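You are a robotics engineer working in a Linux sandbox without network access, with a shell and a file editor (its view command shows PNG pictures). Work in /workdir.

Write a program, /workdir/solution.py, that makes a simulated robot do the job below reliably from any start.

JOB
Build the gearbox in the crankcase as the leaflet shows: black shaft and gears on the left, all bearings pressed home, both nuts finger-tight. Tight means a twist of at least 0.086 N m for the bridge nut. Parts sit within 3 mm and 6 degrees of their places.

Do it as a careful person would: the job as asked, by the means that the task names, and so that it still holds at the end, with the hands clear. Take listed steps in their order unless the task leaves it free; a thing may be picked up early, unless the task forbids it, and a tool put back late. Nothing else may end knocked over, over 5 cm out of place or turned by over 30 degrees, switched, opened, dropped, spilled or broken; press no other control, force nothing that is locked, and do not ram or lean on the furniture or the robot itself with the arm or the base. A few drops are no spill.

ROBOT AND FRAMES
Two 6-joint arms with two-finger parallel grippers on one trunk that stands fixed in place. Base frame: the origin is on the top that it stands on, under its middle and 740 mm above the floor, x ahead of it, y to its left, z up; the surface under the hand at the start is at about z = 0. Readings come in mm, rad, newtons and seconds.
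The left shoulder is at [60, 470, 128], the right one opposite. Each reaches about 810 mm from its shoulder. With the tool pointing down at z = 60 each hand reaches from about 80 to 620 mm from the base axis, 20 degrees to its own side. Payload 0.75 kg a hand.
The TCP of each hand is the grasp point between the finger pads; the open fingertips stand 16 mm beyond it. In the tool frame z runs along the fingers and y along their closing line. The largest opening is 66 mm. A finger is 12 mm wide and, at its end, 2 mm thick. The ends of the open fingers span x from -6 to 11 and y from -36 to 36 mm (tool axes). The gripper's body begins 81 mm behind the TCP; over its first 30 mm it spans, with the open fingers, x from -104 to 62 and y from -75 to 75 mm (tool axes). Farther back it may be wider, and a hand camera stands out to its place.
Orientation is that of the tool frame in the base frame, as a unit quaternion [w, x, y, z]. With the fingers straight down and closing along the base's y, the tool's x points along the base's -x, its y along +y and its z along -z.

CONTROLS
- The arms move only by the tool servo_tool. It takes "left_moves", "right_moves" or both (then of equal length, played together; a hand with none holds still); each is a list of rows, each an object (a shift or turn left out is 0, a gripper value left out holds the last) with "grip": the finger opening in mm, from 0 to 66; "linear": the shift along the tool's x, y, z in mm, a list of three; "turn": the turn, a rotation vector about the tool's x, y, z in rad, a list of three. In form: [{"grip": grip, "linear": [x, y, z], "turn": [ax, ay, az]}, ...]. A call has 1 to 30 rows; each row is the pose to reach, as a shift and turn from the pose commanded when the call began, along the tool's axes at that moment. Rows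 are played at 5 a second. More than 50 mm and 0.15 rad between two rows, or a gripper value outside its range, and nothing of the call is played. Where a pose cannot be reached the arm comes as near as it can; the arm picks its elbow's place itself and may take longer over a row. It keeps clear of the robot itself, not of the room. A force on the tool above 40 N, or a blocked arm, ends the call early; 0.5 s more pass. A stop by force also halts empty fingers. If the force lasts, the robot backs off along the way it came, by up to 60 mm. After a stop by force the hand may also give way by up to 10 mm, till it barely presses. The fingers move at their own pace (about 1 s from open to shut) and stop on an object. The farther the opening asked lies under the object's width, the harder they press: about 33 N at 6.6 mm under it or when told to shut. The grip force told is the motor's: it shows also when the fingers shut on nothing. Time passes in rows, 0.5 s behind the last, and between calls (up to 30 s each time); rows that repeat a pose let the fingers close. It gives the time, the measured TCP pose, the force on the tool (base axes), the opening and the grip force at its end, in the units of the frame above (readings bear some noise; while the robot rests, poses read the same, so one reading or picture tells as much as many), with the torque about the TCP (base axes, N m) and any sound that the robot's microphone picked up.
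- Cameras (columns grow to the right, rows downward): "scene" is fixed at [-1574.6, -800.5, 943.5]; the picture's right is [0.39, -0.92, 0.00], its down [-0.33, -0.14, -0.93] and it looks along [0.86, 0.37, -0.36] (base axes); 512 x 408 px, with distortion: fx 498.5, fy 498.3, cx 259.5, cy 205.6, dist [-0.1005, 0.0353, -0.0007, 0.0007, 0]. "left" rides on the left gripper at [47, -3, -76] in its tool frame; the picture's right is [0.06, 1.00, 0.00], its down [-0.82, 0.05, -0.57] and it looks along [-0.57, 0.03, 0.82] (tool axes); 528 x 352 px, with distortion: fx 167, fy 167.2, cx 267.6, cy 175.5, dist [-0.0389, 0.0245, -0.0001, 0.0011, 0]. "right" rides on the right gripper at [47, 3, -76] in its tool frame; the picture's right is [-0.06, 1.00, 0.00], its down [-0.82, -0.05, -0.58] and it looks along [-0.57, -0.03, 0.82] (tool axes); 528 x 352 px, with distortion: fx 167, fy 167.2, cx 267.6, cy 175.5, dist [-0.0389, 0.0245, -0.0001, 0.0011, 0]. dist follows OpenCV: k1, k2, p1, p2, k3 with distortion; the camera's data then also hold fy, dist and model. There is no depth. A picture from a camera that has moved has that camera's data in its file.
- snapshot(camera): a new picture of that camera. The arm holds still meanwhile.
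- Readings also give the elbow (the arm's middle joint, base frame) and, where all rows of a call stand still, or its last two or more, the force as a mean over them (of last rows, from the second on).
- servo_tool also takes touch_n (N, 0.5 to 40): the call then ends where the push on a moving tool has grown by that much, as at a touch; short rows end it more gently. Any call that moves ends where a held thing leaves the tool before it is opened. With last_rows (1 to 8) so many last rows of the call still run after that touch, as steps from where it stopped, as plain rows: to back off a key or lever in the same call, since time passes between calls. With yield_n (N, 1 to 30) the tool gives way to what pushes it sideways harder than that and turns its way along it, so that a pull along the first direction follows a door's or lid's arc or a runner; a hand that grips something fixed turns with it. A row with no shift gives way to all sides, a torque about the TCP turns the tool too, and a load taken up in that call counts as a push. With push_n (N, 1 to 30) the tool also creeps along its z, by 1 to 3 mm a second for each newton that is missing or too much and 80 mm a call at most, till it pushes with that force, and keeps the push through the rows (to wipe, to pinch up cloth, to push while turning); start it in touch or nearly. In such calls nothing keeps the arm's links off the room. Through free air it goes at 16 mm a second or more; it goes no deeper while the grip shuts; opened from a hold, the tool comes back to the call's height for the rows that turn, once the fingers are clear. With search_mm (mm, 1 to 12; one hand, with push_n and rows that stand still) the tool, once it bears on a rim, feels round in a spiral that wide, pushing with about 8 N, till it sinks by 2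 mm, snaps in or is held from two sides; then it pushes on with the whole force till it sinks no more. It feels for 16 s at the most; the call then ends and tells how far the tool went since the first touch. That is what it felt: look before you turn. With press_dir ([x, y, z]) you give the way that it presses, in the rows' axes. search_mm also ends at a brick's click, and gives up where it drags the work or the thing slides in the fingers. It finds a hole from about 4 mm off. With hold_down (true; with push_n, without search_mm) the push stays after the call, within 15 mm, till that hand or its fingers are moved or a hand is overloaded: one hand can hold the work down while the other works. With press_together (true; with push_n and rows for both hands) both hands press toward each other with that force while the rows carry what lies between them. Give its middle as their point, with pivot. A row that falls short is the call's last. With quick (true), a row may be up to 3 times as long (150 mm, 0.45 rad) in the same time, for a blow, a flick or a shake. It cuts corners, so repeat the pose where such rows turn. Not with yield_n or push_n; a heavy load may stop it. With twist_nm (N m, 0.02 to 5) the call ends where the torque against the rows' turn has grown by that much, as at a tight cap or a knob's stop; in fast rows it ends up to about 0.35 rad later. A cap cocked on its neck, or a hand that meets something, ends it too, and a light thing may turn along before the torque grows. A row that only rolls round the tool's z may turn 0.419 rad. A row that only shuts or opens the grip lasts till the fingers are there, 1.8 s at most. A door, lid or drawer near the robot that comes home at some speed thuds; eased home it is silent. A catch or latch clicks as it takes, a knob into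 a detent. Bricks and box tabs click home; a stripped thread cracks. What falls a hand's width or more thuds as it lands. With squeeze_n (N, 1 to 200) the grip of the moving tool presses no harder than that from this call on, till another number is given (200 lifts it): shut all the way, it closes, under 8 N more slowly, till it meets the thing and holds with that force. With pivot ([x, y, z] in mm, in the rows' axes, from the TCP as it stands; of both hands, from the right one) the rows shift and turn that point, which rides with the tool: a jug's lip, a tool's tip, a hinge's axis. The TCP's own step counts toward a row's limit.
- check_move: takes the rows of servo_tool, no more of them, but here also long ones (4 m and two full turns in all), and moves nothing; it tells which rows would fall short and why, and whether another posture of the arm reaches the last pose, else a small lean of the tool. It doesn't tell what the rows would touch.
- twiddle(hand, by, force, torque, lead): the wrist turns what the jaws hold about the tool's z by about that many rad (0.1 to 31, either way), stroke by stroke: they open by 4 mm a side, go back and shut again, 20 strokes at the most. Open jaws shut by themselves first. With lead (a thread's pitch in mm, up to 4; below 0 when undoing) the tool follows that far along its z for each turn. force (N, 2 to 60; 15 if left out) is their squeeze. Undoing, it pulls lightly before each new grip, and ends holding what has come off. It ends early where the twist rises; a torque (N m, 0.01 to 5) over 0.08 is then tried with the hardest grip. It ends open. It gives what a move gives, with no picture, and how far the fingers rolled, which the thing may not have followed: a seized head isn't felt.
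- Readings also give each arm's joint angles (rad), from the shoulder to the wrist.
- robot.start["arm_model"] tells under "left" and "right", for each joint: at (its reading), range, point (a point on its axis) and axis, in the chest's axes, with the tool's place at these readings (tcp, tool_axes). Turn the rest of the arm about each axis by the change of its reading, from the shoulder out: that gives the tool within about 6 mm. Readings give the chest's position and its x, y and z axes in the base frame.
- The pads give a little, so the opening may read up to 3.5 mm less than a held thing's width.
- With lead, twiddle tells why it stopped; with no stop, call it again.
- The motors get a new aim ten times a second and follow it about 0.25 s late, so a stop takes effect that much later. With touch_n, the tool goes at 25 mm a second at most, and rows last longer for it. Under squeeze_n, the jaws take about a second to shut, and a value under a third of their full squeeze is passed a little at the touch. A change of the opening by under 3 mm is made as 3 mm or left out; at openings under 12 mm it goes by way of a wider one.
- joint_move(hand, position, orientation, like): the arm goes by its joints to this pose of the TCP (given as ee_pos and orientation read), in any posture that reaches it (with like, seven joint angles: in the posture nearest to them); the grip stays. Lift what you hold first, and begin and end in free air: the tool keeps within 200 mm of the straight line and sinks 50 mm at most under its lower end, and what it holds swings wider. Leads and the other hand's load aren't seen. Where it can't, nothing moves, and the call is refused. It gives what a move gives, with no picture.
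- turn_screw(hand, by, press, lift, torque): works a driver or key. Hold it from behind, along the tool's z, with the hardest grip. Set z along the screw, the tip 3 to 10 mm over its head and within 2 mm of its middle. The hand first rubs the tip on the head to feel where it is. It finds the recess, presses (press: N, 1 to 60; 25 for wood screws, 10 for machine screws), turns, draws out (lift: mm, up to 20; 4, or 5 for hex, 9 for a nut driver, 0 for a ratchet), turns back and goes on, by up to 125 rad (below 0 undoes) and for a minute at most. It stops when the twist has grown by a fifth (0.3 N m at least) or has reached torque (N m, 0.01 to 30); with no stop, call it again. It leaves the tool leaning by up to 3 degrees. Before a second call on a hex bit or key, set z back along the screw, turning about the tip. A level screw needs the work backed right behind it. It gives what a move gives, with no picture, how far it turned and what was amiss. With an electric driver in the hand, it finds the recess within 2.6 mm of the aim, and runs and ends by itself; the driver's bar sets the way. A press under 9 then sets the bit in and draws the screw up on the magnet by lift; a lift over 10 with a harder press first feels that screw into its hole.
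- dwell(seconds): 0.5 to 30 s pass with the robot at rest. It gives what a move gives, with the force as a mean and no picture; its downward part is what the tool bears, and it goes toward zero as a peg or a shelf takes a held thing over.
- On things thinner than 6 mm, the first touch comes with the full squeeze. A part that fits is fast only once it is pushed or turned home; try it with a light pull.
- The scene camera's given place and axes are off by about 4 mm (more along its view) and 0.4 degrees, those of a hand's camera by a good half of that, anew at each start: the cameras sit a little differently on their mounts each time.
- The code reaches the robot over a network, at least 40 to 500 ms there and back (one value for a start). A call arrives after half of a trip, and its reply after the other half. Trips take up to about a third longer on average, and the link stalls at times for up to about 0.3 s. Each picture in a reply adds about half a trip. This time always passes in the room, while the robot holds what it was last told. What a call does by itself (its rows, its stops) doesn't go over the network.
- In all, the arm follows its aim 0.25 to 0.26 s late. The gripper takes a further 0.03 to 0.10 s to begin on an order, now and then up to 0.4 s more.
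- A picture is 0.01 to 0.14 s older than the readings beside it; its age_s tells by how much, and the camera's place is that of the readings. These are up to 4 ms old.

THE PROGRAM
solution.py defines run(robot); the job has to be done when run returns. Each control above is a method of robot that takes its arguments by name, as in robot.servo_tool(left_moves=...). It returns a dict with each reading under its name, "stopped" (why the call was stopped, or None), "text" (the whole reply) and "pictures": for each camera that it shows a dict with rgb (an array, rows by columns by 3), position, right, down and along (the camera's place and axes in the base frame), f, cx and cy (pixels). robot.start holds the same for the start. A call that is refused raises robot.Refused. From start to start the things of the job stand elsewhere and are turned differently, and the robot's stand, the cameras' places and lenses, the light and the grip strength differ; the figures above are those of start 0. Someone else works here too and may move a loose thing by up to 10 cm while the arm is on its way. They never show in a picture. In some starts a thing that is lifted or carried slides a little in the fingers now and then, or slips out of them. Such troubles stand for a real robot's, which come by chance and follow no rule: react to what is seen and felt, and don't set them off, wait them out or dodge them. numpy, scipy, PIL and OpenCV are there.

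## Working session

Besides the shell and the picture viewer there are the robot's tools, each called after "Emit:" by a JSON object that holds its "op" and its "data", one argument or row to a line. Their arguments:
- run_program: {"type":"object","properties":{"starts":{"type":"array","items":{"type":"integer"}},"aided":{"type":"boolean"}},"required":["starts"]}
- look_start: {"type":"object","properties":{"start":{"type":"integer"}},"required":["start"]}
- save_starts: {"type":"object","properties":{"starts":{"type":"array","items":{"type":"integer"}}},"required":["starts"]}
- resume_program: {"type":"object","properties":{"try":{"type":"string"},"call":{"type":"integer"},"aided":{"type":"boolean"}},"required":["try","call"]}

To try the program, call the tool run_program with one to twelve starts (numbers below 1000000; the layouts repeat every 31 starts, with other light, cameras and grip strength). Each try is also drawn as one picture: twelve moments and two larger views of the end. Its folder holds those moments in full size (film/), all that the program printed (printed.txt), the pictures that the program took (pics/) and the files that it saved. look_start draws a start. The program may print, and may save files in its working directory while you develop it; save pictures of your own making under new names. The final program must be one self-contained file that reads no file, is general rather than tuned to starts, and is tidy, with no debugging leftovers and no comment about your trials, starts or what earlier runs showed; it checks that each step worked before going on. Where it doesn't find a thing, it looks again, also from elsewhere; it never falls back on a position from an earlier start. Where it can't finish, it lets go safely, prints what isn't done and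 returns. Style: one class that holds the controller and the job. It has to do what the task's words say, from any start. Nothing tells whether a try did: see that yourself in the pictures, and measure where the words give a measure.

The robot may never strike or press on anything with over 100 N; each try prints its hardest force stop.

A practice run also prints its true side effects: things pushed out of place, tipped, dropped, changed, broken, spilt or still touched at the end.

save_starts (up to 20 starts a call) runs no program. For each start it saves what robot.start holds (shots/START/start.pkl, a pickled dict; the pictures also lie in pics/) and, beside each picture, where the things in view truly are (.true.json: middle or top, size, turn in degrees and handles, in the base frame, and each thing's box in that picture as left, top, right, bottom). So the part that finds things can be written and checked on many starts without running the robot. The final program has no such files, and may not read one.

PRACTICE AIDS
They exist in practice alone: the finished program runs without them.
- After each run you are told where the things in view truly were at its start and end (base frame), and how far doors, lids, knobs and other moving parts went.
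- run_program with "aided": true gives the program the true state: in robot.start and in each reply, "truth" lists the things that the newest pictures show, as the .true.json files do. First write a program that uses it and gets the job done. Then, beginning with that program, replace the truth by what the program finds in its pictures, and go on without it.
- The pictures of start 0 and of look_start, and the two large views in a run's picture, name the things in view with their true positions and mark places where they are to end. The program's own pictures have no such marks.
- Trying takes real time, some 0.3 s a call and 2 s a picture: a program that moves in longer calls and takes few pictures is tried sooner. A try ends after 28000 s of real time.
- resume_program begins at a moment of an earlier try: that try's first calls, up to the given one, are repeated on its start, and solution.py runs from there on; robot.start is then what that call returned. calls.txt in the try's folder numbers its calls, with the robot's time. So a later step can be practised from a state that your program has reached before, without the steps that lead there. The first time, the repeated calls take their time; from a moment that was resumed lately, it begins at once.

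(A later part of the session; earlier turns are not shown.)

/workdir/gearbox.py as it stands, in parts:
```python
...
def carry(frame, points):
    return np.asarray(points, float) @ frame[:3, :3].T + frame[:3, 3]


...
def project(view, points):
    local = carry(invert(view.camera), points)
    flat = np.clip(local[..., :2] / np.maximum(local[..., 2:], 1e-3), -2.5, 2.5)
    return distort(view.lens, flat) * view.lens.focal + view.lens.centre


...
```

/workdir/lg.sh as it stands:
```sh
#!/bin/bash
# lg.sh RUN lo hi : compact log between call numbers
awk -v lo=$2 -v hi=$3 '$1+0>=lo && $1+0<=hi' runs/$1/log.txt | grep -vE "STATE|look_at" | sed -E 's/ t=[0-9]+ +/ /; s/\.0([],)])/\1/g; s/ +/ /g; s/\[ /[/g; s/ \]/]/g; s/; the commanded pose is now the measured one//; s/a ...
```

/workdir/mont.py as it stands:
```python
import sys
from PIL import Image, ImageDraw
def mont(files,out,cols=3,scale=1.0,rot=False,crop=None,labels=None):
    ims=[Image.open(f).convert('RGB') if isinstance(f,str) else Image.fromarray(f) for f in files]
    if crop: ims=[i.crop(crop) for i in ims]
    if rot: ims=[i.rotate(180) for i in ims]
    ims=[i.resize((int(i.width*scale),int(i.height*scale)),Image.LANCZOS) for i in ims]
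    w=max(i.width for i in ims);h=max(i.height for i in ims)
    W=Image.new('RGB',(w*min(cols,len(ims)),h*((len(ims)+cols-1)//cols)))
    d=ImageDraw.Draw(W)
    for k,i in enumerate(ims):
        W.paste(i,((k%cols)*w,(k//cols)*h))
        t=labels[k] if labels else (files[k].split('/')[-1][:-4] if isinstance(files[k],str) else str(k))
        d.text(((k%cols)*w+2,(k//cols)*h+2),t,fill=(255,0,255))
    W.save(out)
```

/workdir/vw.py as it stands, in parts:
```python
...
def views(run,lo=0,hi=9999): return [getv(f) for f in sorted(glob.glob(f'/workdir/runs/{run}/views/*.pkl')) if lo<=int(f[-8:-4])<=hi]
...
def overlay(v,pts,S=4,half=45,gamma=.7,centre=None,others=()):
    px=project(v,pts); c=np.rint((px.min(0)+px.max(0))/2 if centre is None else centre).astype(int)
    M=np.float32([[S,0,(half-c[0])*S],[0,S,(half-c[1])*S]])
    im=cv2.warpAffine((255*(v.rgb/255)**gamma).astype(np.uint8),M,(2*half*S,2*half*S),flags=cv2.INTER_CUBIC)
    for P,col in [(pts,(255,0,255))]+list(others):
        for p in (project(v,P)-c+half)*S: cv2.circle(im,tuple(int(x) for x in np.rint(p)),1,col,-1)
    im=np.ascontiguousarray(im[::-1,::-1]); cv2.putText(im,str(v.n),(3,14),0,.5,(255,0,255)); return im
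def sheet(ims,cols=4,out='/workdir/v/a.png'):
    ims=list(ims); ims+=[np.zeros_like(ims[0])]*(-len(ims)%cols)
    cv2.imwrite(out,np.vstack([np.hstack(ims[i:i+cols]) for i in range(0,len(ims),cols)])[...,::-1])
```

Emit:
{"op": "run_program", "data": {
  "starts": [63,67,68,70,73,76,79,80,97,100,106,112]
}}

```text
start 63: the program ran to its end; ended at 1754 s after 899 calls; force stops 0; side effects: none; picture: runs/057_start63/film.png
truly, at the start (base frame, mm): main shaft middle [392.0, 263.0, 42.0], turned 76.0 degrees; output shaft middle [430.0, 75.0, 56.0], turned -93.0 degrees; white ringed silver gear middle [223.0, -298.0, 6.0], turned -30.0 degrees; red ringed black gear middle [138.0, 159.0, 6.0], turned 148.0 degrees; red ringed silver gear middle [386.0, -227.0, 6.0], turned 167.0 degrees; yellow ringed black gear middle [177.0, 318.0, 6.0], turned -81.0 degrees; yellow ringed silver gear middle [98.0, -72.0, 6.0], turned -90.0 degrees; blue ringed black gear middle [123.0, 64.0, 6.0], turned 171.0 degrees; blue ringed silver gear middle [251.0, -418.0, 6.0], turned 129.0 degrees; brass spacer middle [428.0, 323.0, 4.0], turned -95.0 degrees; brass spacer middle [382.0, 363.0, 4.0], turned 3.0 degrees; bearing bridge middle [530.0, -347.0, 5.0], turned -155.0 degrees; front sprocket middle [199.0, -547.0, 6.0], turned -92.0 degrees; large bearing middle [238.0, 119.0, 5.0], turned -27.0 degrees; large bearing middle [317.0, 187.0, 5.0], turned -96.0 degrees; small bearing middle [315.0, 126.0, 4.0], turned -117.0 degrees
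truly, at the end (base frame, mm): main shaft middle [276.0, -29.0, 73.0], turned 17.0 degrees; output shaft middle [276.0, -71.0, 80.0], turned -49.0 degrees; white ringed silver gear middle [276.0, -71.0, 49.0], turned 16.0 degrees; red ringed silver gear middle [276.0, -71.0, 61.0], turned 120.0 degrees; yellow ringed silver gear middle [276.0, -71.0, 73.0], turned -26.0 degrees; blue ringed black gear middle [276.0, -29.0, 85.0], turned 111.0 degrees; blue ringed silver gear middle [276.0, -71.0, 85.0], turned -144.0 degrees; bearing bridge middle [276.0, -50.0, 105.0], turned -90.0 degrees; front sprocket middle [277.0, -71.0, 118.0], turned 11.0 degrees; small bearing middle [276.0, -30.0, 108.0], turned -133.0 degrees; bridge nut middle [276.0, -132.0, 115.0], turned -171.0 degrees; small bearing middle [276.0, -71.0, 108.0], turned 23.0 degrees; bridge nut middle [276.0, 32.0, 115.0], turned -105.0 degrees; shaft board middle [431.0, 111.0, 8.0], turned -93.0 degrees; box of nitrile gloves middle [656.0, -580.0, 33.0], turned -95.0 degrees
Trouble: the white gear slipped in the fingers.
Trouble: the red black gear slipped in the fingers.
Trouble: the yellow silver gear slipped in the fingers.
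The gearbox is built.

start 67: the program ran to its end; ended at 2590 s after 705 calls; force stops 0; side effects: none; picture: runs/057_start67/film.png
truly, at the start (base frame, mm): main shaft middle [384.0, 158.0, 42.0], turned 69.0 degrees; output shaft middle [456.0, 80.0, 56.0], turned -87.0 degrees; white ringed silver gear middle [205.0, -308.0, 6.0], turned 95.0 degrees; red ringed silver gear middle [396.0, -57.0, 6.0], turned -143.0 degrees; yellow ringed silver gear middle [176.0, -193.0, 6.0], turned 164.0 degrees; blue ringed silver gear middle [41.0, -175.0, 6.0], turned -56.0 degrees; brass spacer middle [243.0, 497.0, 4.0], turned 29.0 degrees; brass spacer middle [399.0, 212.0, 4.0], turned 97.0 degrees; bearing bridge middle [441.0, -299.0, 5.0], turned 91.0 degrees; front sprocket middle [323.0, -447.0, 6.0], turned -155.0 degrees; large bearing middle [209.0, 146.0, 5.0], turned -86.0 degrees; large bearing middle [271.0, 192.0, 5.0], turned -66.0 degrees; small bearing middle [397.0, 285.0, 4.0], turned -125.0 degrees; bridge nut middle [315.0, -253.0, 5.0], turned 15.0 degrees; small bearing middle [510.0, 359.0, 4.0], turned -137.0 degrees; bridge nut middle [285.0, -318.0, 5.0], turned -40.0 degrees
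truly, at the end (base frame, mm): main shaft middle [384.0, 158.0, 42.0], turned 69.0 degrees; output shaft middle [307.0, -19.0, 39.0], turned -174.0 degrees; white ringed silver gear middle [205.0, -308.0, 6.0], turned 95.0 degrees; red ringed silver gear middle [396.0, -57.0, 6.0], turned -143.0 degrees; yellow ringed silver gear middle [176.0, -193.0, 6.0], turned 164.0 degrees; blue ringed silver gear middle [41.0, -175.0, 6.0], turned -56.0 degrees; brass spacer middle [399.0, 212.0, 4.0], turned 97.0 degrees; bearing bridge middle [441.0, -299.0, 5.0], turned 91.0 degrees; front sprocket middle [323.0, -447.0, 6.0], turned -155.0 degrees; large bearing middle [276.0, 21.0, 35.0], turned -56.0 degrees; large bearing middle [276.0, -21.0, 35.0], turned -66.0 degrees; small bearing middle [397.0, 285.0, 4.0], turned -125.0 degrees; bridge nut middle [315.0, -253.0, 5.0], turned 15.0 degrees; small bearing middle [510.0, 359.0, 4.0], turned -137.0 degrees; bridge nut middle [285.0, -318.0, 5.0], turned -40.0 degrees; box of nitrile gloves middle [656.0, -530.0, 33.0], turned -95.0 degrees
Trouble: the output shaft slipped in the fingers.
Trouble: the fingers could not get round the output shaft.
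Trouble: the output shaft was not found.
Trouble: the output shaft was not found.
Not fitted: output shaft, main shaft, white gear, red silver gear, red black gear, yellow silver gear, yellow black gear, blue silver gear, blue black gear, spacer, spacer, bridge, small bearing, small bearing, nut, nut, sprocket.

start 68: the program ran to its end; ended at 1587 s after 891 calls; force stops 0; side effects: none; picture: runs/057_start68/film.png
truly, at the start (base frame, mm): main shaft middle [338.0, 130.0, 42.0], turned 59.0 degrees; output shaft middle [436.0, 142.0, 56.0], turned -78.0 degrees; white ringed silver gear middle [199.0, -329.0, 6.0], turned -104.0 degrees; red ringed black gear middle [186.0, 145.0, 6.0], turned -133.0 degrees; red ringed silver gear middle [382.0, -216.0, 6.0], turned -109.0 degrees; yellow ringed black gear middle [136.0, 322.0, 6.0], turned 27.0 degrees; yellow ringed silver gear middle [278.0, -243.0, 6.0], turned 169.0 degrees; blue ringed black gear middle [155.0, -75.0, 6.0], turned 56.0 degrees; blue ringed silver gear middle [216.0, -423.0, 6.0], turned -45.0 degrees; brass spacer middle [162.0, 256.0, 4.0], turned 121.0 degrees; brass spacer middle [518.0, 346.0, 4.0], turned -175.0 degrees; bearing bridge middle [386.0, -446.0, 5.0], turned -88.0 degrees; front sprocket middle [127.0, -197.0, 6.0], turned 131.0 degrees; large bearing middle [237.0, 86.0, 5.0], turned 171.0 degrees; large bearing middle [261.0, 238.0, 5.0], turned -84.0 degrees; small bearing middle [412.0, 270.0, 4.0], turned -87.0 degrees
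truly, at the end (base frame, mm): main shaft middle [276.0, -29.0, 73.0], turned 26.0 degrees; output shaft middle [276.0, -71.0, 80.0], turned -86.0 degrees; white ringed silver gear middle [276.0, -71.0, 49.0], turned -54.0 degrees; red ringed silver gear middle [276.0, -71.0, 61.0], turned -139.0 degrees; yellow ringed silver gear middle [276.0, -70.0, 73.0], turned -177.0 degrees; blue ringed black gear middle [276.0, -29.0, 85.0], turned 121.0 degrees; blue ringed silver gear middle [276.0, -70.0, 85.0], turned 17.0 degrees; bearing bridge middle [276.0, -50.0, 105.0], turned -90.0 degrees; front sprocket middle [276.0, -70.0, 118.0], turned 151.0 degrees; small bearing middle [276.0, -30.0, 108.0], turned -101.0 degrees; bridge nut middle [276.0, -132.0, 115.0], turned 147.0 degrees; small bearing middle [276.0, -71.0, 108.0], turned -176.0 degrees; bridge nut middle [276.0, 32.0, 115.0], turned 82.0 degrees; shaft board middle [428.0, 178.0, 8.0], turned -78.0 degrees; box of nitrile gloves middle [656.0, -580.0, 33.0], turned -95.0 degrees
The gearbox is built.

start 70: the program ran to its end; ended at 1414 s after 861 calls; force stops 0; side effects: none; picture: runs/057_start70/film.png
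truly, at the start (base frame, mm): main shaft middle [486.0, 348.0, 42.0], turned -43.0 degrees; output shaft middle [431.0, 199.0, 56.0], turned -110.0 degrees; white ringed silver gear middle [94.0, -212.0, 6.0], turned -42.0 degrees; red ringed black gear middle [265.0, 226.0, 6.0], turned 78.0 degrees; red ringed silver gear middle [417.0, -28.0, 6.0], turned -161.0 degrees; yellow ringed black gear middle [172.0, 369.0, 6.0], turned -170.0 degrees; yellow ringed silver gear middle [123.0, -87.0, 6.0], turned 25.0 degrees; blue ringed black gear middle [108.0, 106.0, 6.0], turned -157.0 degrees; blue ringed silver gear middle [226.0, -262.0, 6.0], turned -23.0 degrees; brass spacer middle [404.0, 519.0, 4.0], turned -50.0 degrees; brass spacer middle [362.0, 337.0, 4.0], turned 102.0 degrees; bearing bridge middle [506.0, -231.0, 5.0], turned 104.0 degrees; front sprocket middle [383.0, -166.0, 6.0], turned -86.0 degrees; large bearing middle [475.0, 67.0, 5.0], turned 169.0 degrees; large bearing middle [281.0, 298.0, 5.0], turned 51.0 degrees; small bearing middle [358.0, 404.0, 4.0], turned 56.0 degrees
truly, at the end (base frame, mm): main shaft middle [276.0, 71.0, 73.0], turned -163.0 degrees; output shaft middle [276.0, 29.0, 80.0], turned -104.0 degrees; white ringed silver gear middle [276.0, 29.0, 49.0], turned -72.0 degrees; red ringed silver gear middle [276.0, 29.0, 61.0], turned -143.0 degrees; yellow ringed silver gear middle [276.0, 29.0, 73.0], turned 45.0 degrees; blue ringed black gear middle [276.0, 71.0, 85.0], turned -146.0 degrees; blue ringed silver gear middle [276.0, 29.0, 85.0], turned -2.0 degrees; bearing bridge middle [276.0, 50.0, 105.0], turned 90.0 degrees; front sprocket middle [275.0, 29.0, 118.0], turned -168.0 degrees; small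 bearing middle [276.0, 71.0, 108.0], turned -53.0 degrees; bridge nut middle [276.0, -32.0, 115.0], turned -90.0 degrees; shaft board middle [443.0, 231.0, 8.0], turned -110.0 degrees; box of nitrile gloves middle [656.0, -480.0, 33.0], turned -95.0 degrees
Trouble: the sprocket is not where it was.
The gearbox is built.

start 73: the program ran to its end; ended at 1530 s after 883 calls; force stops 0; side effects: none; picture: runs/057_start73/film.png
truly, at the start (base frame, mm): main shaft middle [397.0, 170.0, 49.0], turned -91.0 degrees; output shaft middle [396.0, 100.0, 56.0], turned -91.0 degrees; white ringed silver gear middle [260.0, -326.0, 6.0], turned -97.0 degrees; red ringed black gear middle [230.0, 123.0, 6.0], turned -58.0 degrees; red ringed silver gear middle [299.0, -228.0, 6.0], turned -114.0 degrees; yellow ringed black gear middle [207.0, 362.0, 6.0], turned -123.0 degrees; yellow ringed silver gear middle [151.0, -63.0, 6.0], turned 55.0 degrees; blue ringed black gear middle [137.0, 127.0, 6.0], turned 14.0 degrees; blue ringed silver gear middle [60.0, -338.0, 6.0], turned -115.0 degrees; brass spacer middle [200.0, 297.0, 4.0], turned 169.0 degrees; brass spacer middle [415.0, 248.0, 4.0], turned 76.0 degrees; bearing bridge middle [508.0, -420.0, 5.0], turned -83.0 degrees; front sprocket middle [302.0, -508.0, 6.0], turned 168.0 degrees; large bearing middle [320.0, 94.0, 5.0], turned -36.0 degrees; large bearing middle [240.0, 216.0, 5.0], turned 176.0 degrees; small bearing middle [324.0, 200.0, 4.0], turned 175.0 degrees
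truly, at the end (base frame, mm): main shaft middle [276.0, -29.0, 73.0], turned -130.0 degrees; output shaft middle [276.0, -71.0, 80.0], turned -113.0 degrees; white ringed silver gear middle [276.0, -71.0, 49.0], turned -96.0 degrees; red ringed silver gear middle [276.0, -71.0, 61.0], turned -116.0 degrees; yellow ringed silver gear middle [276.0, -71.0, 73.0], turned 97.0 degrees; blue ringed black gear middle [276.0, -29.0, 85.0], turned 23.0 degrees; blue ringed silver gear middle [276.0, -71.0, 85.0], turned -162.0 degrees; bearing bridge middle [276.0, -50.0, 105.0], turned -90.0 degrees; front sprocket middle [276.0, -71.0, 118.0], turned -57.0 degrees; small bearing middle [276.0, -29.0, 108.0], turned 101.0 degrees; bridge nut middle [276.0, 32.0, 115.0], turned -39.0 degrees; small bearing middle [276.0, -71.0, 108.0], turned 160.0 degrees; bridge nut middle [276.0, -132.0, 115.0], turned 149.0 degrees; shaft board middle [397.0, 135.0, 8.0], turned -91.0 degrees; box of nitrile gloves middle [656.0, -580.0, 33.0], turned -95.0 degrees
Trouble: the large bearing has stuck on its way in.
Trouble: the large bearing has stuck on its way in.
Trouble: the small bearing slipped in the fingers.
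The gearbox is built.

start 76: the program ran to its end; ended at 1605 s after 945 calls; force stops 0; side effects: none; picture: runs/057_start76/film.png
truly, at the start (base frame, mm): main shaft middle [458.0, 136.0, 42.0], turned -152.0 degrees; output shaft middle [406.0, 35.0, 56.0], turned -90.0 degrees; white ringed silver gear middle [91.0, -311.0, 6.0], turned -103.0 degrees; red ringed black gear middle [244.0, 16.0, 6.0], turned -74.0 degrees; red ringed silver gear middle [297.0, -295.0, 6.0], turned 49.0 degrees; yellow ringed black gear middle [156.0, 198.0, 6.0], turned 27.0 degrees; yellow ringed silver gear middle [89.0, -182.0, 6.0], turned -163.0 degrees; blue ringed black gear middle [163.0, -2.0, 6.0], turned -61.0 degrees; blue ringed silver gear middle [190.0, -354.0, 6.0], turned 34.0 degrees; brass spacer middle [445.0, -29.0, 4.0], turned -43.0 degrees; bearing bridge middle [157.0, -640.0, 5.0], turned 161.0 degrees; front sprocket middle [407.0, -417.0, 6.0], turned -122.0 degrees; large bearing middle [333.0, -19.0, 5.0], turned -83.0 degrees; large bearing middle [283.0, 83.0, 5.0], turned 22.0 degrees; small bearing middle [313.0, 141.0, 4.0], turned -81.0 degrees; bridge nut middle [385.0, -333.0, 5.0], turned 109.0 degrees
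truly, at the end (base frame, mm): main shaft middle [276.0, -129.0, 73.0], turned 173.0 degrees; output shaft middle [276.0, -171.0, 80.0], turned 178.0 degrees; white ringed silver gear middle [276.0, -171.0, 49.0], turned -105.0 degrees; red ringed silver gear middle [276.0, -171.0, 61.0], turned 9.0 degrees; yellow ringed silver gear middle [276.0, -171.0, 73.0], turned 159.0 degrees; blue ringed silver gear middle [276.0, -170.0, 85.0], turned 75.0 degrees; bearing bridge middle [276.0, -150.0, 105.0], turned -90.0 degrees; front sprocket middle [276.0, -171.0, 118.0], turned -5.0 degrees; small bearing middle [276.0, -129.0, 108.0], turned 157.0 degrees; bridge nut middle [276.0, -232.0, 115.0], turned -110.0 degrees; leaflet middle [609.0, -185.0, 133.0], turned -89.0 degrees; shaft board middle [403.0, 68.0, 8.0], turned -92.0 degrees
Trouble: the large bearing has stuck on its way in.
Trouble: the large bearing does not go in.
The gearbox is built.

start 79: the program ran to its end; ended at 1843 s after 910 calls; force stops 0; side effects: none; picture: runs/057_start79/film.png
truly, at the start (base frame, mm): main shaft middle [248.0, 165.0, 42.0], turned -170.0 degrees; output shaft middle [406.0, 132.0, 56.0], turned -90.0 degrees; white ringed silver gear middle [271.0, -376.0, 6.0], turned -88.0 degrees; red ringed black gear middle [91.0, 199.0, 6.0], turned -143.0 degrees; red ringed silver gear middle [398.0, -102.0, 6.0], turned -162.0 degrees; yellow ringed black gear middle [92.0, 306.0, 6.0], turned 57.0 degrees; yellow ringed silver gear middle [247.0, -291.0, 6.0], turned -165.0 degrees; blue ringed black gear middle [122.0, -32.0, 6.0], turned 33.0 degrees; blue ringed silver gear middle [54.0, -309.0, 6.0], turned 6.0 degrees; brass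 spacer middle [391.0, 325.0, 4.0], turned -160.0 degrees; bearing bridge middle [410.0, -303.0, 5.0], turned -98.0 degrees; front sprocket middle [360.0, -508.0, 6.0], turned -9.0 degrees; large bearing middle [321.0, 108.0, 5.0], turned -128.0 degrees; large bearing middle [191.0, 148.0, 5.0], turned -175.0 degrees; small bearing middle [218.0, 275.0, 4.0], turned -61.0 degrees; bridge nut middle [231.0, -221.0, 5.0], turned 21.0 degrees
truly, at the end (base frame, mm): main shaft middle [276.0, -29.0, 73.0], turned -8.0 degrees; white ringed silver gear middle [276.0, -71.0, 49.0], turned -104.0 degrees; red ringed silver gear middle [276.0, -71.0, 61.0], turned 168.0 degrees; yellow ringed silver gear middle [276.0, -71.0, 73.0], turned 163.0 degrees; blue ringed black gear middle [276.0, -29.0, 85.0], turned 2.0 degrees; blue ringed silver gear middle [276.0, -71.0, 85.0], turned -16.0 degrees; bearing bridge middle [276.0, -50.0, 105.0], turned -90.0 degrees; front sprocket middle [276.0, -70.0, 118.0], turned 91.0 degrees; small bearing middle [276.0, -71.0, 108.0], turned 0.0 degrees; bridge nut middle [276.0, -132.0, 115.0], turned -34.0 degrees; small bearing middle [276.0, -30.0, 108.0], turned 179.0 degrees; bridge nut middle [276.0, 32.0, 115.0], turned -84.0 degrees; shaft board middle [405.0, 168.0, 8.0], turned -90.0 degrees; leaflet middle [581.0, -170.0, 133.0], turned -86.0 degrees; box of nitrile gloves middle [656.0, -580.0, 33.0], turned -95.0 degrees
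Trouble: the large bearing slipped in the fingers.
Trouble: the large bearing has stuck on its way in.
Trouble: the large bearing slipped in the fingers.
Trouble: the main shaft slipped in the fingers.
Trouble: the yellow black gear is not where it was.
The gearbox is built.

start 80: the program ran to its end; ended at 1403 s after 876 calls; force stops 0; side effects: none; picture: runs/057_start80/film.png
truly, at the start (base frame, mm): main shaft middle [503.0, 286.0, 42.0], turned -49.0 degrees; output shaft middle [391.0, 252.0, 56.0], turned -85.0 degrees; white ringed silver gear middle [266.0, -283.0, 6.0], turned 136.0 degrees; red ringed black gear middle [236.0, 260.0, 6.0], turned -41.0 degrees; red ringed silver gear middle [337.0, -136.0, 6.0], turned -51.0 degrees; yellow ringed black gear middle [280.0, 487.0, 6.0], turned -43.0 degrees; yellow ringed silver gear middle [143.0, -47.0, 6.0], turned 170.0 degrees; blue ringed silver gear middle [87.0, -254.0, 6.0], turned 50.0 degrees; brass spacer middle [321.0, 193.0, 4.0], turned -110.0 degrees; brass spacer middle [42.0, 232.0, 4.0], turned 88.0 degrees; bearing bridge middle [484.0, -282.0, 5.0], turned 26.0 degrees; front sprocket middle [188.0, -154.0, 6.0], turned 149.0 degrees; large bearing middle [375.0, 192.0, 5.0], turned -87.0 degrees; large bearing middle [234.0, 196.0, 5.0], turned 54.0 degrees; small bearing middle [298.0, 369.0, 4.0], turned -66.0 degrees; bridge nut middle [267.0, -188.0, 5.0], turned -56.0 degrees
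truly, at the end (base frame, mm): main shaft middle [276.0, 71.0, 73.0], turned -122.0 degrees; output shaft middle [276.0, 30.0, 80.0], turned -72.0 degrees; white ringed silver gear middle [276.0, 29.0, 49.0], turned 162.0 degrees; red ringed silver gear middle [276.0, 29.0, 61.0], turned -50.0 degrees; yellow ringed silver gear middle [276.0, 30.0, 73.0], turned 167.0 degrees; blue ringed black gear middle [276.0, 71.0, 85.0], turned -170.0 degrees; blue ringed silver gear middle [276.0, 30.0, 85.0], turned 70.0 degrees; bearing bridge middle [276.0, 50.0, 105.0], turned 90.0 degrees; front sprocket middle [276.0, 30.0, 118.0], turned 44.0 degrees; small bearing middle [276.0, 71.0, 108.0], turned -125.0 degrees; bridge nut middle [276.0, -32.0, 115.0], turned 131.0 degrees; shaft board middle [388.0, 286.0, 8.0], turned -85.0 degrees; box of nitrile gloves middle [656.0, -480.0, 33.0], turned -95.0 degrees
The gearbox is built.

start 97: the program ran to its end; ended at 1387 s after 848 calls; force stops 0; side effects: none; picture: runs/057_start97/film.png
truly, at the start (base frame, mm): main shaft middle [342.0, 293.0, 17.0], turned -79.0 degrees; output shaft middle [434.0, 242.0, 56.0], turned -84.0 degrees; white ringed silver gear middle [138.0, -14.0, 6.0], turned -20.0 degrees; red ringed black gear middle [150.0, 351.0, 6.0], turned 170.0 degrees; red ringed silver gear middle [425.0, -40.0, 6.0], turned -31.0 degrees; yellow ringed black gear middle [197.0, 580.0, 6.0], turned 93.0 degrees; yellow ringed silver gear middle [338.0, -6.0, 6.0], turned -87.0 degrees; blue ringed black gear middle [85.0, 265.0, 6.0], turned -136.0 degrees; blue ringed silver gear middle [224.0, -66.0, 6.0], turned -77.0 degrees; brass spacer middle [336.0, 641.0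, 4.0], turned -102.0 degrees; bearing bridge middle [503.0, -238.0, 5.0], turned 119.0 degrees; front sprocket middle [145.0, 91.0, 6.0], turned -103.0 degrees; large bearing middle [316.0, 294.0, 5.0], turned -122.0 degrees; large bearing middle [292.0, 360.0, 5.0], turned 144.0 degrees; small bearing middle [290.0, 431.0, 4.0], turned 55.0 degrees; bridge nut middle [278.0, -156.0, 5.0], turned 166.0 degrees
truly, at the end (base frame, mm): main shaft middle [276.0, 171.0, 73.0], turned -41.0 degrees; output shaft middle [276.0, 129.0, 80.0], turned -179.0 degrees; white ringed silver gear middle [276.0, 129.0, 49.0], turned -36.0 degrees; red ringed silver gear middle [276.0, 129.0, 61.0], turned -56.0 degrees; yellow ringed silver gear middle [276.0, 129.0, 73.0], turned -82.0 degrees; blue ringed black gear middle [276.0, 171.0, 85.0], turned -88.0 degrees; blue ringed silver gear middle [276.0, 129.0, 85.0], turned -62.0 degrees; bearing bridge middle [276.0, 150.0, 105.0], turned -90.0 degrees; front sprocket middle [276.0, 129.0, 118.0], turned -3.0 degrees; bridge nut middle [276.0, 68.0, 115.0], turned 148.0 degrees; small bearing middle [276.0, 170.0, 108.0], turned -169.0 degrees; shaft board middle [430.0, 277.0, 8.0], turned -85.0 degrees; box of nitrile gloves middle [656.0, -380.0, 33.0], turned -95.0 degrees; leaflet middle [598.0, 147.0, 133.0], turned -86.0 degrees
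Trouble: the large bearing does not go in.
The gearbox is built.

start 100: the program ran to its end; ended at 1487 s after 829 calls; force stops 0; side effects: none; picture: runs/057_start100/film.png
truly, at the start (base frame, mm): main shaft middle [427.0, 387.0, 49.0], turned -109.0 degrees; output shaft middle [405.0, 320.0, 56.0], turned -109.0 degrees; white ringed silver gear middle [255.0, -113.0, 6.0], turned -100.0 degrees; red ringed black gear middle [235.0, 356.0, 6.0], turned 57.0 degrees; red ringed silver gear middle [439.0, 14.0, 6.0], turned 131.0 degrees; yellow ringed black gear middle [251.0, 546.0, 6.0], turned 176.0 degrees; yellow ringed silver gear middle [212.0, -13.0, 6.0], turned -67.0 degrees; blue ringed black gear middle [121.0, 296.0, 6.0], turned -53.0 degrees; blue ringed silver gear middle [167.0, -174.0, 6.0], turned -172.0 degrees; brass spacer middle [435.0, 252.0, 4.0], turned 10.0 degrees; bearing bridge middle [220.0, -355.0, 5.0], turned -176.0 degrees; front sprocket middle [541.0, -181.0, 6.0], turned -100.0 degrees; large bearing middle [308.0, 330.0, 5.0], turned -32.0 degrees; large bearing middle [265.0, 419.0, 5.0], turned -112.0 degrees; small bearing middle [321.0, 455.0, 4.0], turned 3.0 degrees; bridge nut middle [372.0, -176.0, 5.0], turned 149.0 degrees
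truly, at the end (base frame, mm): main shaft middle [276.0, 171.0, 73.0], turned 168.0 degrees; output shaft middle [276.0, 129.0, 80.0], turned -142.0 degrees; white ringed silver gear middle [276.0, 129.0, 49.0], turned -81.0 degrees; bearing bridge middle [276.0, 150.0, 105.0], turned 90.0 degrees; front sprocket middle [276.0, 129.0, 118.0], turned -85.0 degrees; small bearing middle [276.0, 171.0, 108.0], turned -57.0 degrees; bridge nut middle [276.0, 68.0, 115.0], turned 86.0 degrees; bridge nut middle [276.0, 232.0, 115.0], turned -147.0 degrees; shaft board middle [415.0, 355.0, 8.0], turned -109.0 degrees; box of nitrile gloves middle [656.0, -380.0, 33.0], turned -95.0 degrees; leaflet middle [629.0, 198.0, 133.0], turned -90.0 degrees
The gearbox is built.

start 106: the program ran to its end; ended at 1555 s after 933 calls; force stops 0; side effects: none; picture: runs/057_start106/film.png
truly, at the start (base frame, mm): main shaft middle [405.0, 359.0, 49.0], turned -97.0 degrees; output shaft middle [397.0, 289.0, 56.0], turned -97.0 degrees; white ringed silver gear middle [335.0, -57.0, 6.0], turned 5.0 degrees; red ringed black gear middle [183.0, 379.0, 6.0], turned -172.0 degrees; red ringed silver gear middle [383.0, 94.0, 6.0], turned 61.0 degrees; yellow ringed black gear middle [116.0, 595.0, 6.0], turned -78.0 degrees; yellow ringed silver gear middle [229.0, -23.0, 6.0], turned 80.0 degrees; blue ringed black gear middle [132.0, 224.0, 6.0], turned 32.0 degrees; blue ringed silver gear middle [249.0, -106.0, 6.0], turned -177.0 degrees; brass spacer middle [397.0, 623.0, 4.0], turned 1.0 degrees; brass spacer middle [274.0, 297.0, 4.0], turned -107.0 degrees; bearing bridge middle [557.0, -152.0, 5.0], turned -22.0 degrees; front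 sprocket middle [131.0, 45.0, 6.0], turned 87.0 degrees; large bearing middle [330.0, 294.0, 5.0], turned -114.0 degrees; large bearing middle [339.0, 411.0, 5.0], turned 175.0 degrees; small bearing middle [418.0, 452.0, 4.0], turned -92.0 degrees
truly, at the end (base frame, mm): main shaft middle [276.0, 171.0, 73.0], turned -173.0 degrees; output shaft middle [276.0, 129.0, 80.0], turned -93.0 degrees; white ringed silver gear middle [276.0, 129.0, 49.0], turned 9.0 degrees; red ringed silver gear middle [276.0, 129.0, 61.0], turned 43.0 degrees; yellow ringed silver gear middle [276.0, 129.0, 73.0], turned 101.0 degrees; blue ringed silver gear middle [276.0, 129.0, 85.0], turned -164.0 degrees; bearing bridge middle [276.0, 150.0, 105.0], turned 90.0 degrees; front sprocket middle [276.0, 129.0, 118.0], turned 25.0 degrees; small bearing middle [276.0, 171.0, 108.0], turned 146.0 degrees; bridge nut middle [276.0, 68.0, 115.0], turned -107.0 degrees; shaft board middle [400.0, 324.0, 8.0], turned -97.0 degrees; leaflet middle [562.0, 214.0, 133.0], turned -95.0 degrees; box of nitrile gloves middle [656.0, -380.0, 33.0], turned -95.0 degrees
The gearbox is built.

start 112: the program ran to its end; ended at 1826 s after 964 calls; force stops 0; side effects: none; picture: runs/057_start112/film.png
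truly, at the start (base frame, mm): main shaft middle [556.0, 163.0, 42.0], turned -100.0 degrees; output shaft middle [391.0, 178.0, 56.0], turned -93.0 degrees; white ringed silver gear middle [260.0, -236.0, 6.0], turned -115.0 degrees; red ringed black gear middle [262.0, 172.0, 6.0], turned -38.0 degrees; red ringed silver gear middle [388.0, -136.0, 6.0], turned 180.0 degrees; yellow ringed black gear middle [97.0, 232.0, 6.0], turned 38.0 degrees; yellow ringed silver gear middle [122.0, -128.0, 6.0], turned 100.0 degrees; blue ringed black gear middle [182.0, 29.0, 6.0], turned -115.0 degrees; blue ringed silver gear middle [296.0, -331.0, 6.0], turned 1.0 degrees; brass spacer middle [561.0, 267.0, 4.0], turned -158.0 degrees; brass spacer middle [143.0, 313.0, 4.0], turned 84.0 degrees; bearing bridge middle [475.0, -517.0, 5.0], turned 147.0 degrees; front sprocket middle [400.0, -274.0, 6.0], turned 104.0 degrees; large bearing middle [254.0, 112.0, 5.0], turned -169.0 degrees; large bearing middle [194.0, 123.0, 5.0], turned -140.0 degrees; small bearing middle [334.0, 166.0, 4.0], turned -66.0 degrees
truly, at the end (base frame, mm): main shaft middle [276.0, -29.0, 73.0], turned -150.0 degrees; white ringed silver gear middle [276.0, -71.0, 49.0], turned -110.0 degrees; red ringed silver gear middle [276.0, -71.0, 61.0], turned 88.0 degrees; yellow ringed silver gear middle [276.0, -71.0, 73.0], turned 110.0 degrees; blue ringed silver gear middle [276.0, -71.0, 85.0], turned -14.0 degrees; bearing bridge middle [276.0, -50.0, 105.0], turned -90.0 degrees; front sprocket middle [276.0, -70.0, 118.0], turned 140.0 degrees; small bearing middle [276.0, -29.0, 108.0], turned -156.0 degrees; bridge nut middle [276.0, 32.0, 115.0], turned -17.0 degrees; small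 bearing middle [276.0, -71.0, 108.0], turned 140.0 degrees; bridge nut middle [276.0, -132.0, 115.0], turned -95.0 degrees; shaft board middle [393.0, 213.0, 8.0], turned -93.0 degrees; box of nitrile gloves middle [656.0, -580.0, 33.0], turned -95.0 degrees; leaflet middle [566.0, -88.0, 133.0], turned -90.0 degrees
Trouble: the large bearing does not go in.
Trouble: the spacer slipped in the fingers.
Trouble: the spacer is not where it was.
Trouble: the spacer slipped in the fingers.
The gearbox is built.
```

```bash
cd /workdir; ./lg.sh 057_start67 140 720 260
```

```text
143 width 30.6
145 held [-0.3 -0. -0.5] [-0.1 -0.1 -0.] mid [-0.1 19.6 62.8] []
151 sink to 4.3 of 3.9 [0.3 -1.6 8.9] [-0.2 -0.3]
152 held [-0. -0. -0.] [0. 0.1 -0.] mid [0.1 20.5 39.4] []
155 inspect (([-0.2, -0.3, 0.9]), 'tilt 1')
163 push left 35 snapped True
165 inspect (([-0.2, -0.1, 0.1]), 'tilt 1')
165 OK fit large bearing 21 cpu 2 []
165 BEGIN fit output shaft -21
165 take left output shaft [456.5 82.3 56.] tilt 0 yaw -0 grip yaw -1.05 lean 0.60
176 width 16.1
177 STOPPED servo_tool stopped in row 9 (left hand): the held thing left the tool
177 FAILURE the output shaft slipped in the fingers []
177 BEGIN fit output shaft -21
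181 inspect None
184 inspect None
187 inspect None
190 inspect None
194 inspect None
194 scan output shaft 1
215 strays 202 output shaft [321.7 1.7 45.4] 125 cpu 236 0.88 [373.3 -39.7 63.4] tilt 167 yaw -51 ; 0.74 [379. -54.5 51.] tilt 13 yaw 141 ; 0.73 [347. 73.8 87.8] tilt 16 yaw -91 TRUE []
227 strays 215 output shaft [373.3 -39.7 63.4] 18 cpu 16 0.68 [372. -38.5 61.5] tilt 169 yaw -55 ; 0.58 [359.3 -27.8 51.2] tilt 85 yaw 161 ; 0.57 [383.2 -56.4 62.5] tilt 12 yaw 101 TRUE []
237 strays 227 output shaft [379. -54.5 51.] 18 cpu 15 0.73 [380.4 -53.4 50.8] tilt 17 yaw 129 ; 0.71 [391.1 -45.6 63.3] tilt 170 yaw 113 ; 0.60 [369.4 -67.3 38.8] tilt 60 yaw -133 TRUE []
249 strays 237 output shaft [347. 73.8 87.8] 18 cpu 16 0.77 [347.4 76. 86.] tilt 16 yaw -89 ; 0.53 [356.2 89. 86.8] tilt 157 yaw 105 ; 0.52 [327.5 81.3 118.7] tilt 74 yaw 1 TRUE []
249 scan output shaft 27
276 strays 272 output shaft [506. 159.9 9.8] 18 cpu 9 0.76 [508.1 160.3 8.3] tilt 90 yaw -92 ; 0.66 [507.3 159.2 10.2] tilt 83 yaw 96 ; 0.57 [489.3 148.9 38.6] tilt 42 yaw -140 TRUE []
276 FAILURE the fingers could not get round the output shaft []
276 BEGIN fit output shaft -21
276 scan output shaft 1
288 strays 283 output shaft [506. 159.9 45.4] 125 cpu 129 0.67 [507.1 160.2 10.1] tilt 81 yaw 96 ; 0.65 [508.4 150.2 6.2] tilt 93 yaw -91 ; 0.65 [507.4 70.1 24.] tilt 58 yaw -96 TRUE []
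294 strays 288 output shaft [507.1 160.2 10.1] 18 cpu 12 0.70 [507.4 159.2 9.6] tilt 85 yaw 95 ; 0.65 [507.7 159.8 8.1] tilt 92 yaw -91 ; 0.52 [509. 150.1 44.9] tilt 19 yaw -91 TRUE []
300 strays 294 output shaft [508.4 150.2 6.2] 18 cpu 13 0.76 [508.3 152. 7.8] tilt 92 yaw -92 ; 0.57 [509. 129.9 7.1] tilt 90 yaw 95 ; 0.55 [508.1 163.4 22.5] tilt 112 yaw 95 TRUE []
304 strays 300 output shaft [507.4 70.1 24.] 18 cpu 9 0.71 [507.7 67.9 23.] tilt 55 yaw -100 ; 0.54 [505.5 72.5 36.2] tilt 135 yaw -81 ; 0.54 [524.2 82.6 29.7] tilt 64 yaw 130 TRUE []
319 strays 304 output shaft [321.7 1.7 45.4] 125 cpu 218 0.72 [355.2 82.9 91.] tilt 27 yaw -110 ; 0.72 [377.6 -25. 91.] tilt 150 yaw 13 ; 0.69 [378.4 -53.2 55.3] tilt 19 yaw 133 TRUE []
330 strays 319 output shaft [355.2 82.9 91.] 18 cpu 18 0.73 [354.5 84. 90.5] tilt 27 yaw -112 ; 0.60 [359. 89.4 93.4] tilt 159 yaw 86 ; 0.55 [372.2 100.2 59.2] tilt 111 yaw 174 TRUE []
342 strays 330 output shaft [377.6 -25. 91.] 18 cpu 15 0.66 [393.2 -34.2 90.5] tilt 160 yaw 76 ; 0.65 [389.4 -40.4 59.] tilt 9 yaw 171 ; 0.62 [386.3 -41.6 52.8] tilt 158 yaw -116 TRUE []
352 strays 342 output shaft [378.4 -53.2 55.3] 18 cpu 15 0.68 [379.3 -54.2 51.2] tilt 20 yaw 134 ; 0.64 [389.7 -45.5 66.6] tilt 170 yaw 106 ; 0.63 [370.7 -45.1 33.8] tilt 121 yaw -45 TRUE []
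352 scan output shaft 27
472 strays 465 output shaft [545. 225. 45.4] 125 cpu 149 0.68 [509.2 123.9 7.6] tilt 89 yaw -92 ; 0.67 [513.3 201.2 49.5] tilt 169 yaw 171 ; 0.61 [511.1 122.7 21.9] tilt 75 yaw 91 TRUE []
476 strays 472 output shaft [509.2 123.9 7.6] 18 cpu 8 0.70 [508.4 124.5 7.2] tilt 90 yaw -91 ; 0.54 [501.2 140.2 50.2] tilt 21 yaw 111 ; 0.54 [507.7 140.3 10.2] tilt 84 yaw 95 TRUE []
482 strays 476 output shaft [513.3 201.2 49.5] 18 cpu 11 0.72 [515.5 200. 48.5] tilt 165 yaw 168 ; 0.53 [509.5 199.9 48.2] tilt 3 yaw 62 ; 0.52 [507.4 188.9 10.8] tilt 84 yaw 92 TRUE []
486 strays 482 output shaft [511.1 122.7 21.9] 18 cpu 9 0.71 [511.1 120.5 22.5] tilt 76 yaw 89 ; 0.66 [508.5 137.2 6.6] tilt 92 yaw -90 ; 0.55 [504.1 114.3 38.7] tilt 148 yaw 83 TRUE []
486 strays 486 output shaft [545. 0. 45.4] 125 cpu 0 TRUE []
486 FAILURE the output shaft was not found []
486 BEGIN fit output shaft -21
486 scan output shaft 1
498 strays 493 output shaft [506. 159.9 45.4] 125 cpu 125 0.67 [507.5 160.1 9.5] tilt 81 yaw 96 ; 0.67 [467.6 102.8 38.3] tilt 55 yaw 89 ; 0.64 [504. 108.4 42.6] tilt 157 yaw 79 TRUE []
504 strays 498 output shaft [507.5 160.1 9.5] 18 cpu 12 0.77 [507.7 159.4 9.3] tilt 83 yaw 95 ; 0.62 [507.7 161.7 8.5] tilt 93 yaw -91 ; 0.54 [509.1 162.8 41.1] tilt 147 yaw 100 TRUE []
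510 strays 504 output shaft [467.6 102.8 38.3] 18 cpu 11 0.70 [467.4 100.9 34.7] tilt 57 yaw 89 ; 0.51 [455. 101.1 51.] tilt 137 yaw -78 ; 0.48 [476.8 88.8 25.1] tilt 85 yaw -147 TRUE []
515 strays 510 output shaft [504. 108.4 42.6] 18 cpu 9 0.71 [503.1 107.2 40.4] tilt 153 yaw 77 ; 0.61 [504.3 116. 33.3] tilt 57 yaw 102 ; 0.58 [508. 125.3 9.] tilt 96 yaw -90 TRUE []
530 strays 515 output shaft [321.7 1.7 45.4] 125 cpu 243 0.84 [368.5 -29.8 86.6] tilt 167 yaw 4 ; 0.78 [217.4 6.8 33.5] tilt 89 yaw -93 ; 0.74 [376.8 -52. 58.8] tilt 157 yaw -62 TRUE []
542 strays 530 output shaft [368.5 -29.8 86.6] 18 cpu 14 0.71 [385.8 -43.9 66.] tilt 172 yaw 69 ; 0.57 [386.7 -42.3 56.9] tilt 9 yaw 80 ; 0.55 [365.5 -12.5 92.3] tilt 157 yaw -27 TRUE []
555 strays 542 output shaft [217.4 6.8 33.5] 18 cpu 17 0.79 [214.8 6.2 32.4] tilt 84 yaw -92 ; 0.49 [210.5 -0.3 66.3] tilt 167 yaw -122 ; 0.48 [213.1 19. 83.2] tilt 40 yaw -95 TRUE []
567 strays 555 output shaft [376.8 -52. 58.8] 18 cpu 15 0.70 [376.2 -51.9 55.] tilt 154 yaw -57 ; 0.60 [384.5 -58.9 60.1] tilt 10 yaw 101 ; 0.59 [361.2 -68.3 44.7] tilt 108 yaw 44 TRUE []
567 scan output shaft 27
687 strays 680 output shaft [545. 225. 45.4] 125 cpu 154 0.78 [508.1 159.2 6.6] tilt 90 yaw -91 ; 0.71 [508.4 159.7 9.3] tilt 85 yaw 95 ; 0.67 [509.3 122.8 7.8] tilt 90 yaw -92 TRUE []
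693 strays 687 output shaft [508.1 159.2 6.6] 18 cpu 12 0.77 [508. 160.1 8.1] tilt 91 yaw -92 ; 0.66 [507.9 159.7 7.3] tilt 91 yaw 94 ; 0.53 [509.4 170. 44.1] tilt 21 yaw 90 TRUE []
699 strays 693 output shaft [508.4 159.7 9.3] 18 cpu 12 0.74 [507.7 159.4 8.8] tilt 86 yaw 95 ; 0.64 [507.9 161.3 7.7] tilt 91 yaw -92 ; 0.52 [510.7 142.9 43.1] tilt 30 yaw -84 TRUE []
703 strays 699 output shaft [509.3 122.8 7.8] 18 cpu 8 0.70 [507.8 123.5 8.1] tilt 90 yaw -91 ; 0.58 [503.5 107.3 41.7] tilt 149 yaw 82 ; 0.56 [508.5 116.1 10.] tilt 82 yaw 96 TRUE []
703 strays 703 output shaft [545. 0. 45.4] 125 cpu 0 TRUE []
703 FAILURE the output shaft was not found []
705 END
```

View /workdir/runs/057_start67/film.png

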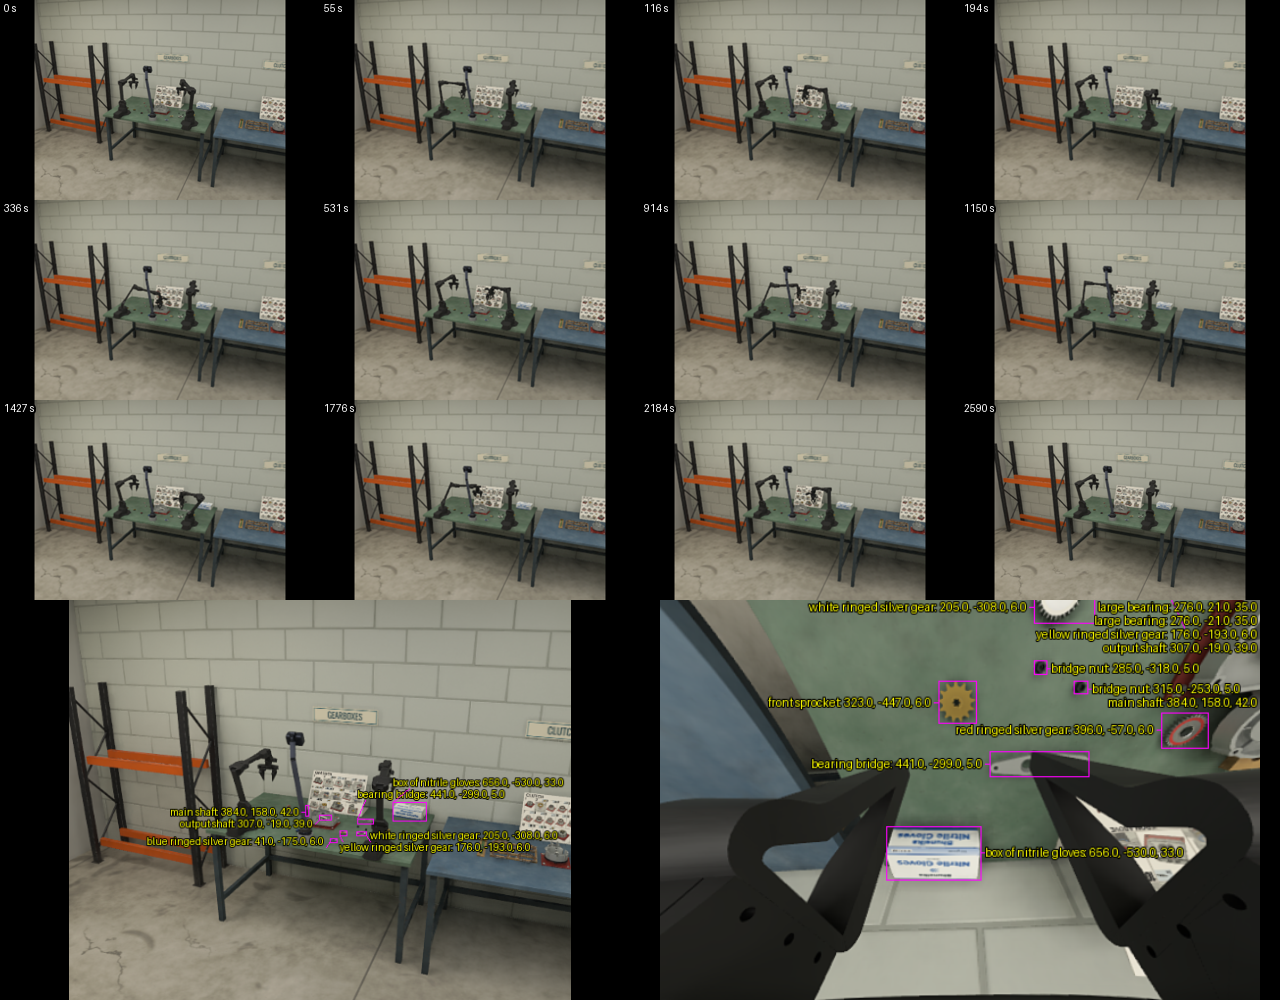

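```bash
cd /workdir && python3 - <<'E'
from vw import *
vs=views('057_start67',178,215)
print([v.n for v in vs])
ims=[]
for v in vs:
    c=np.rint(project(v,carry(v.case,(30,-10,38)))).astype(int)
    ims.append(overlay(v,carry(v.case,[(30,-19,39)]),S=2,half=85,gamma=1,centre=c))
sheet(ims,4)
E
```

```text
[180, 181, 183, 184, 186, 187, 189, 190, 193, 194, 197, 199, 202, 204, 208, 210, 212, 215]
```

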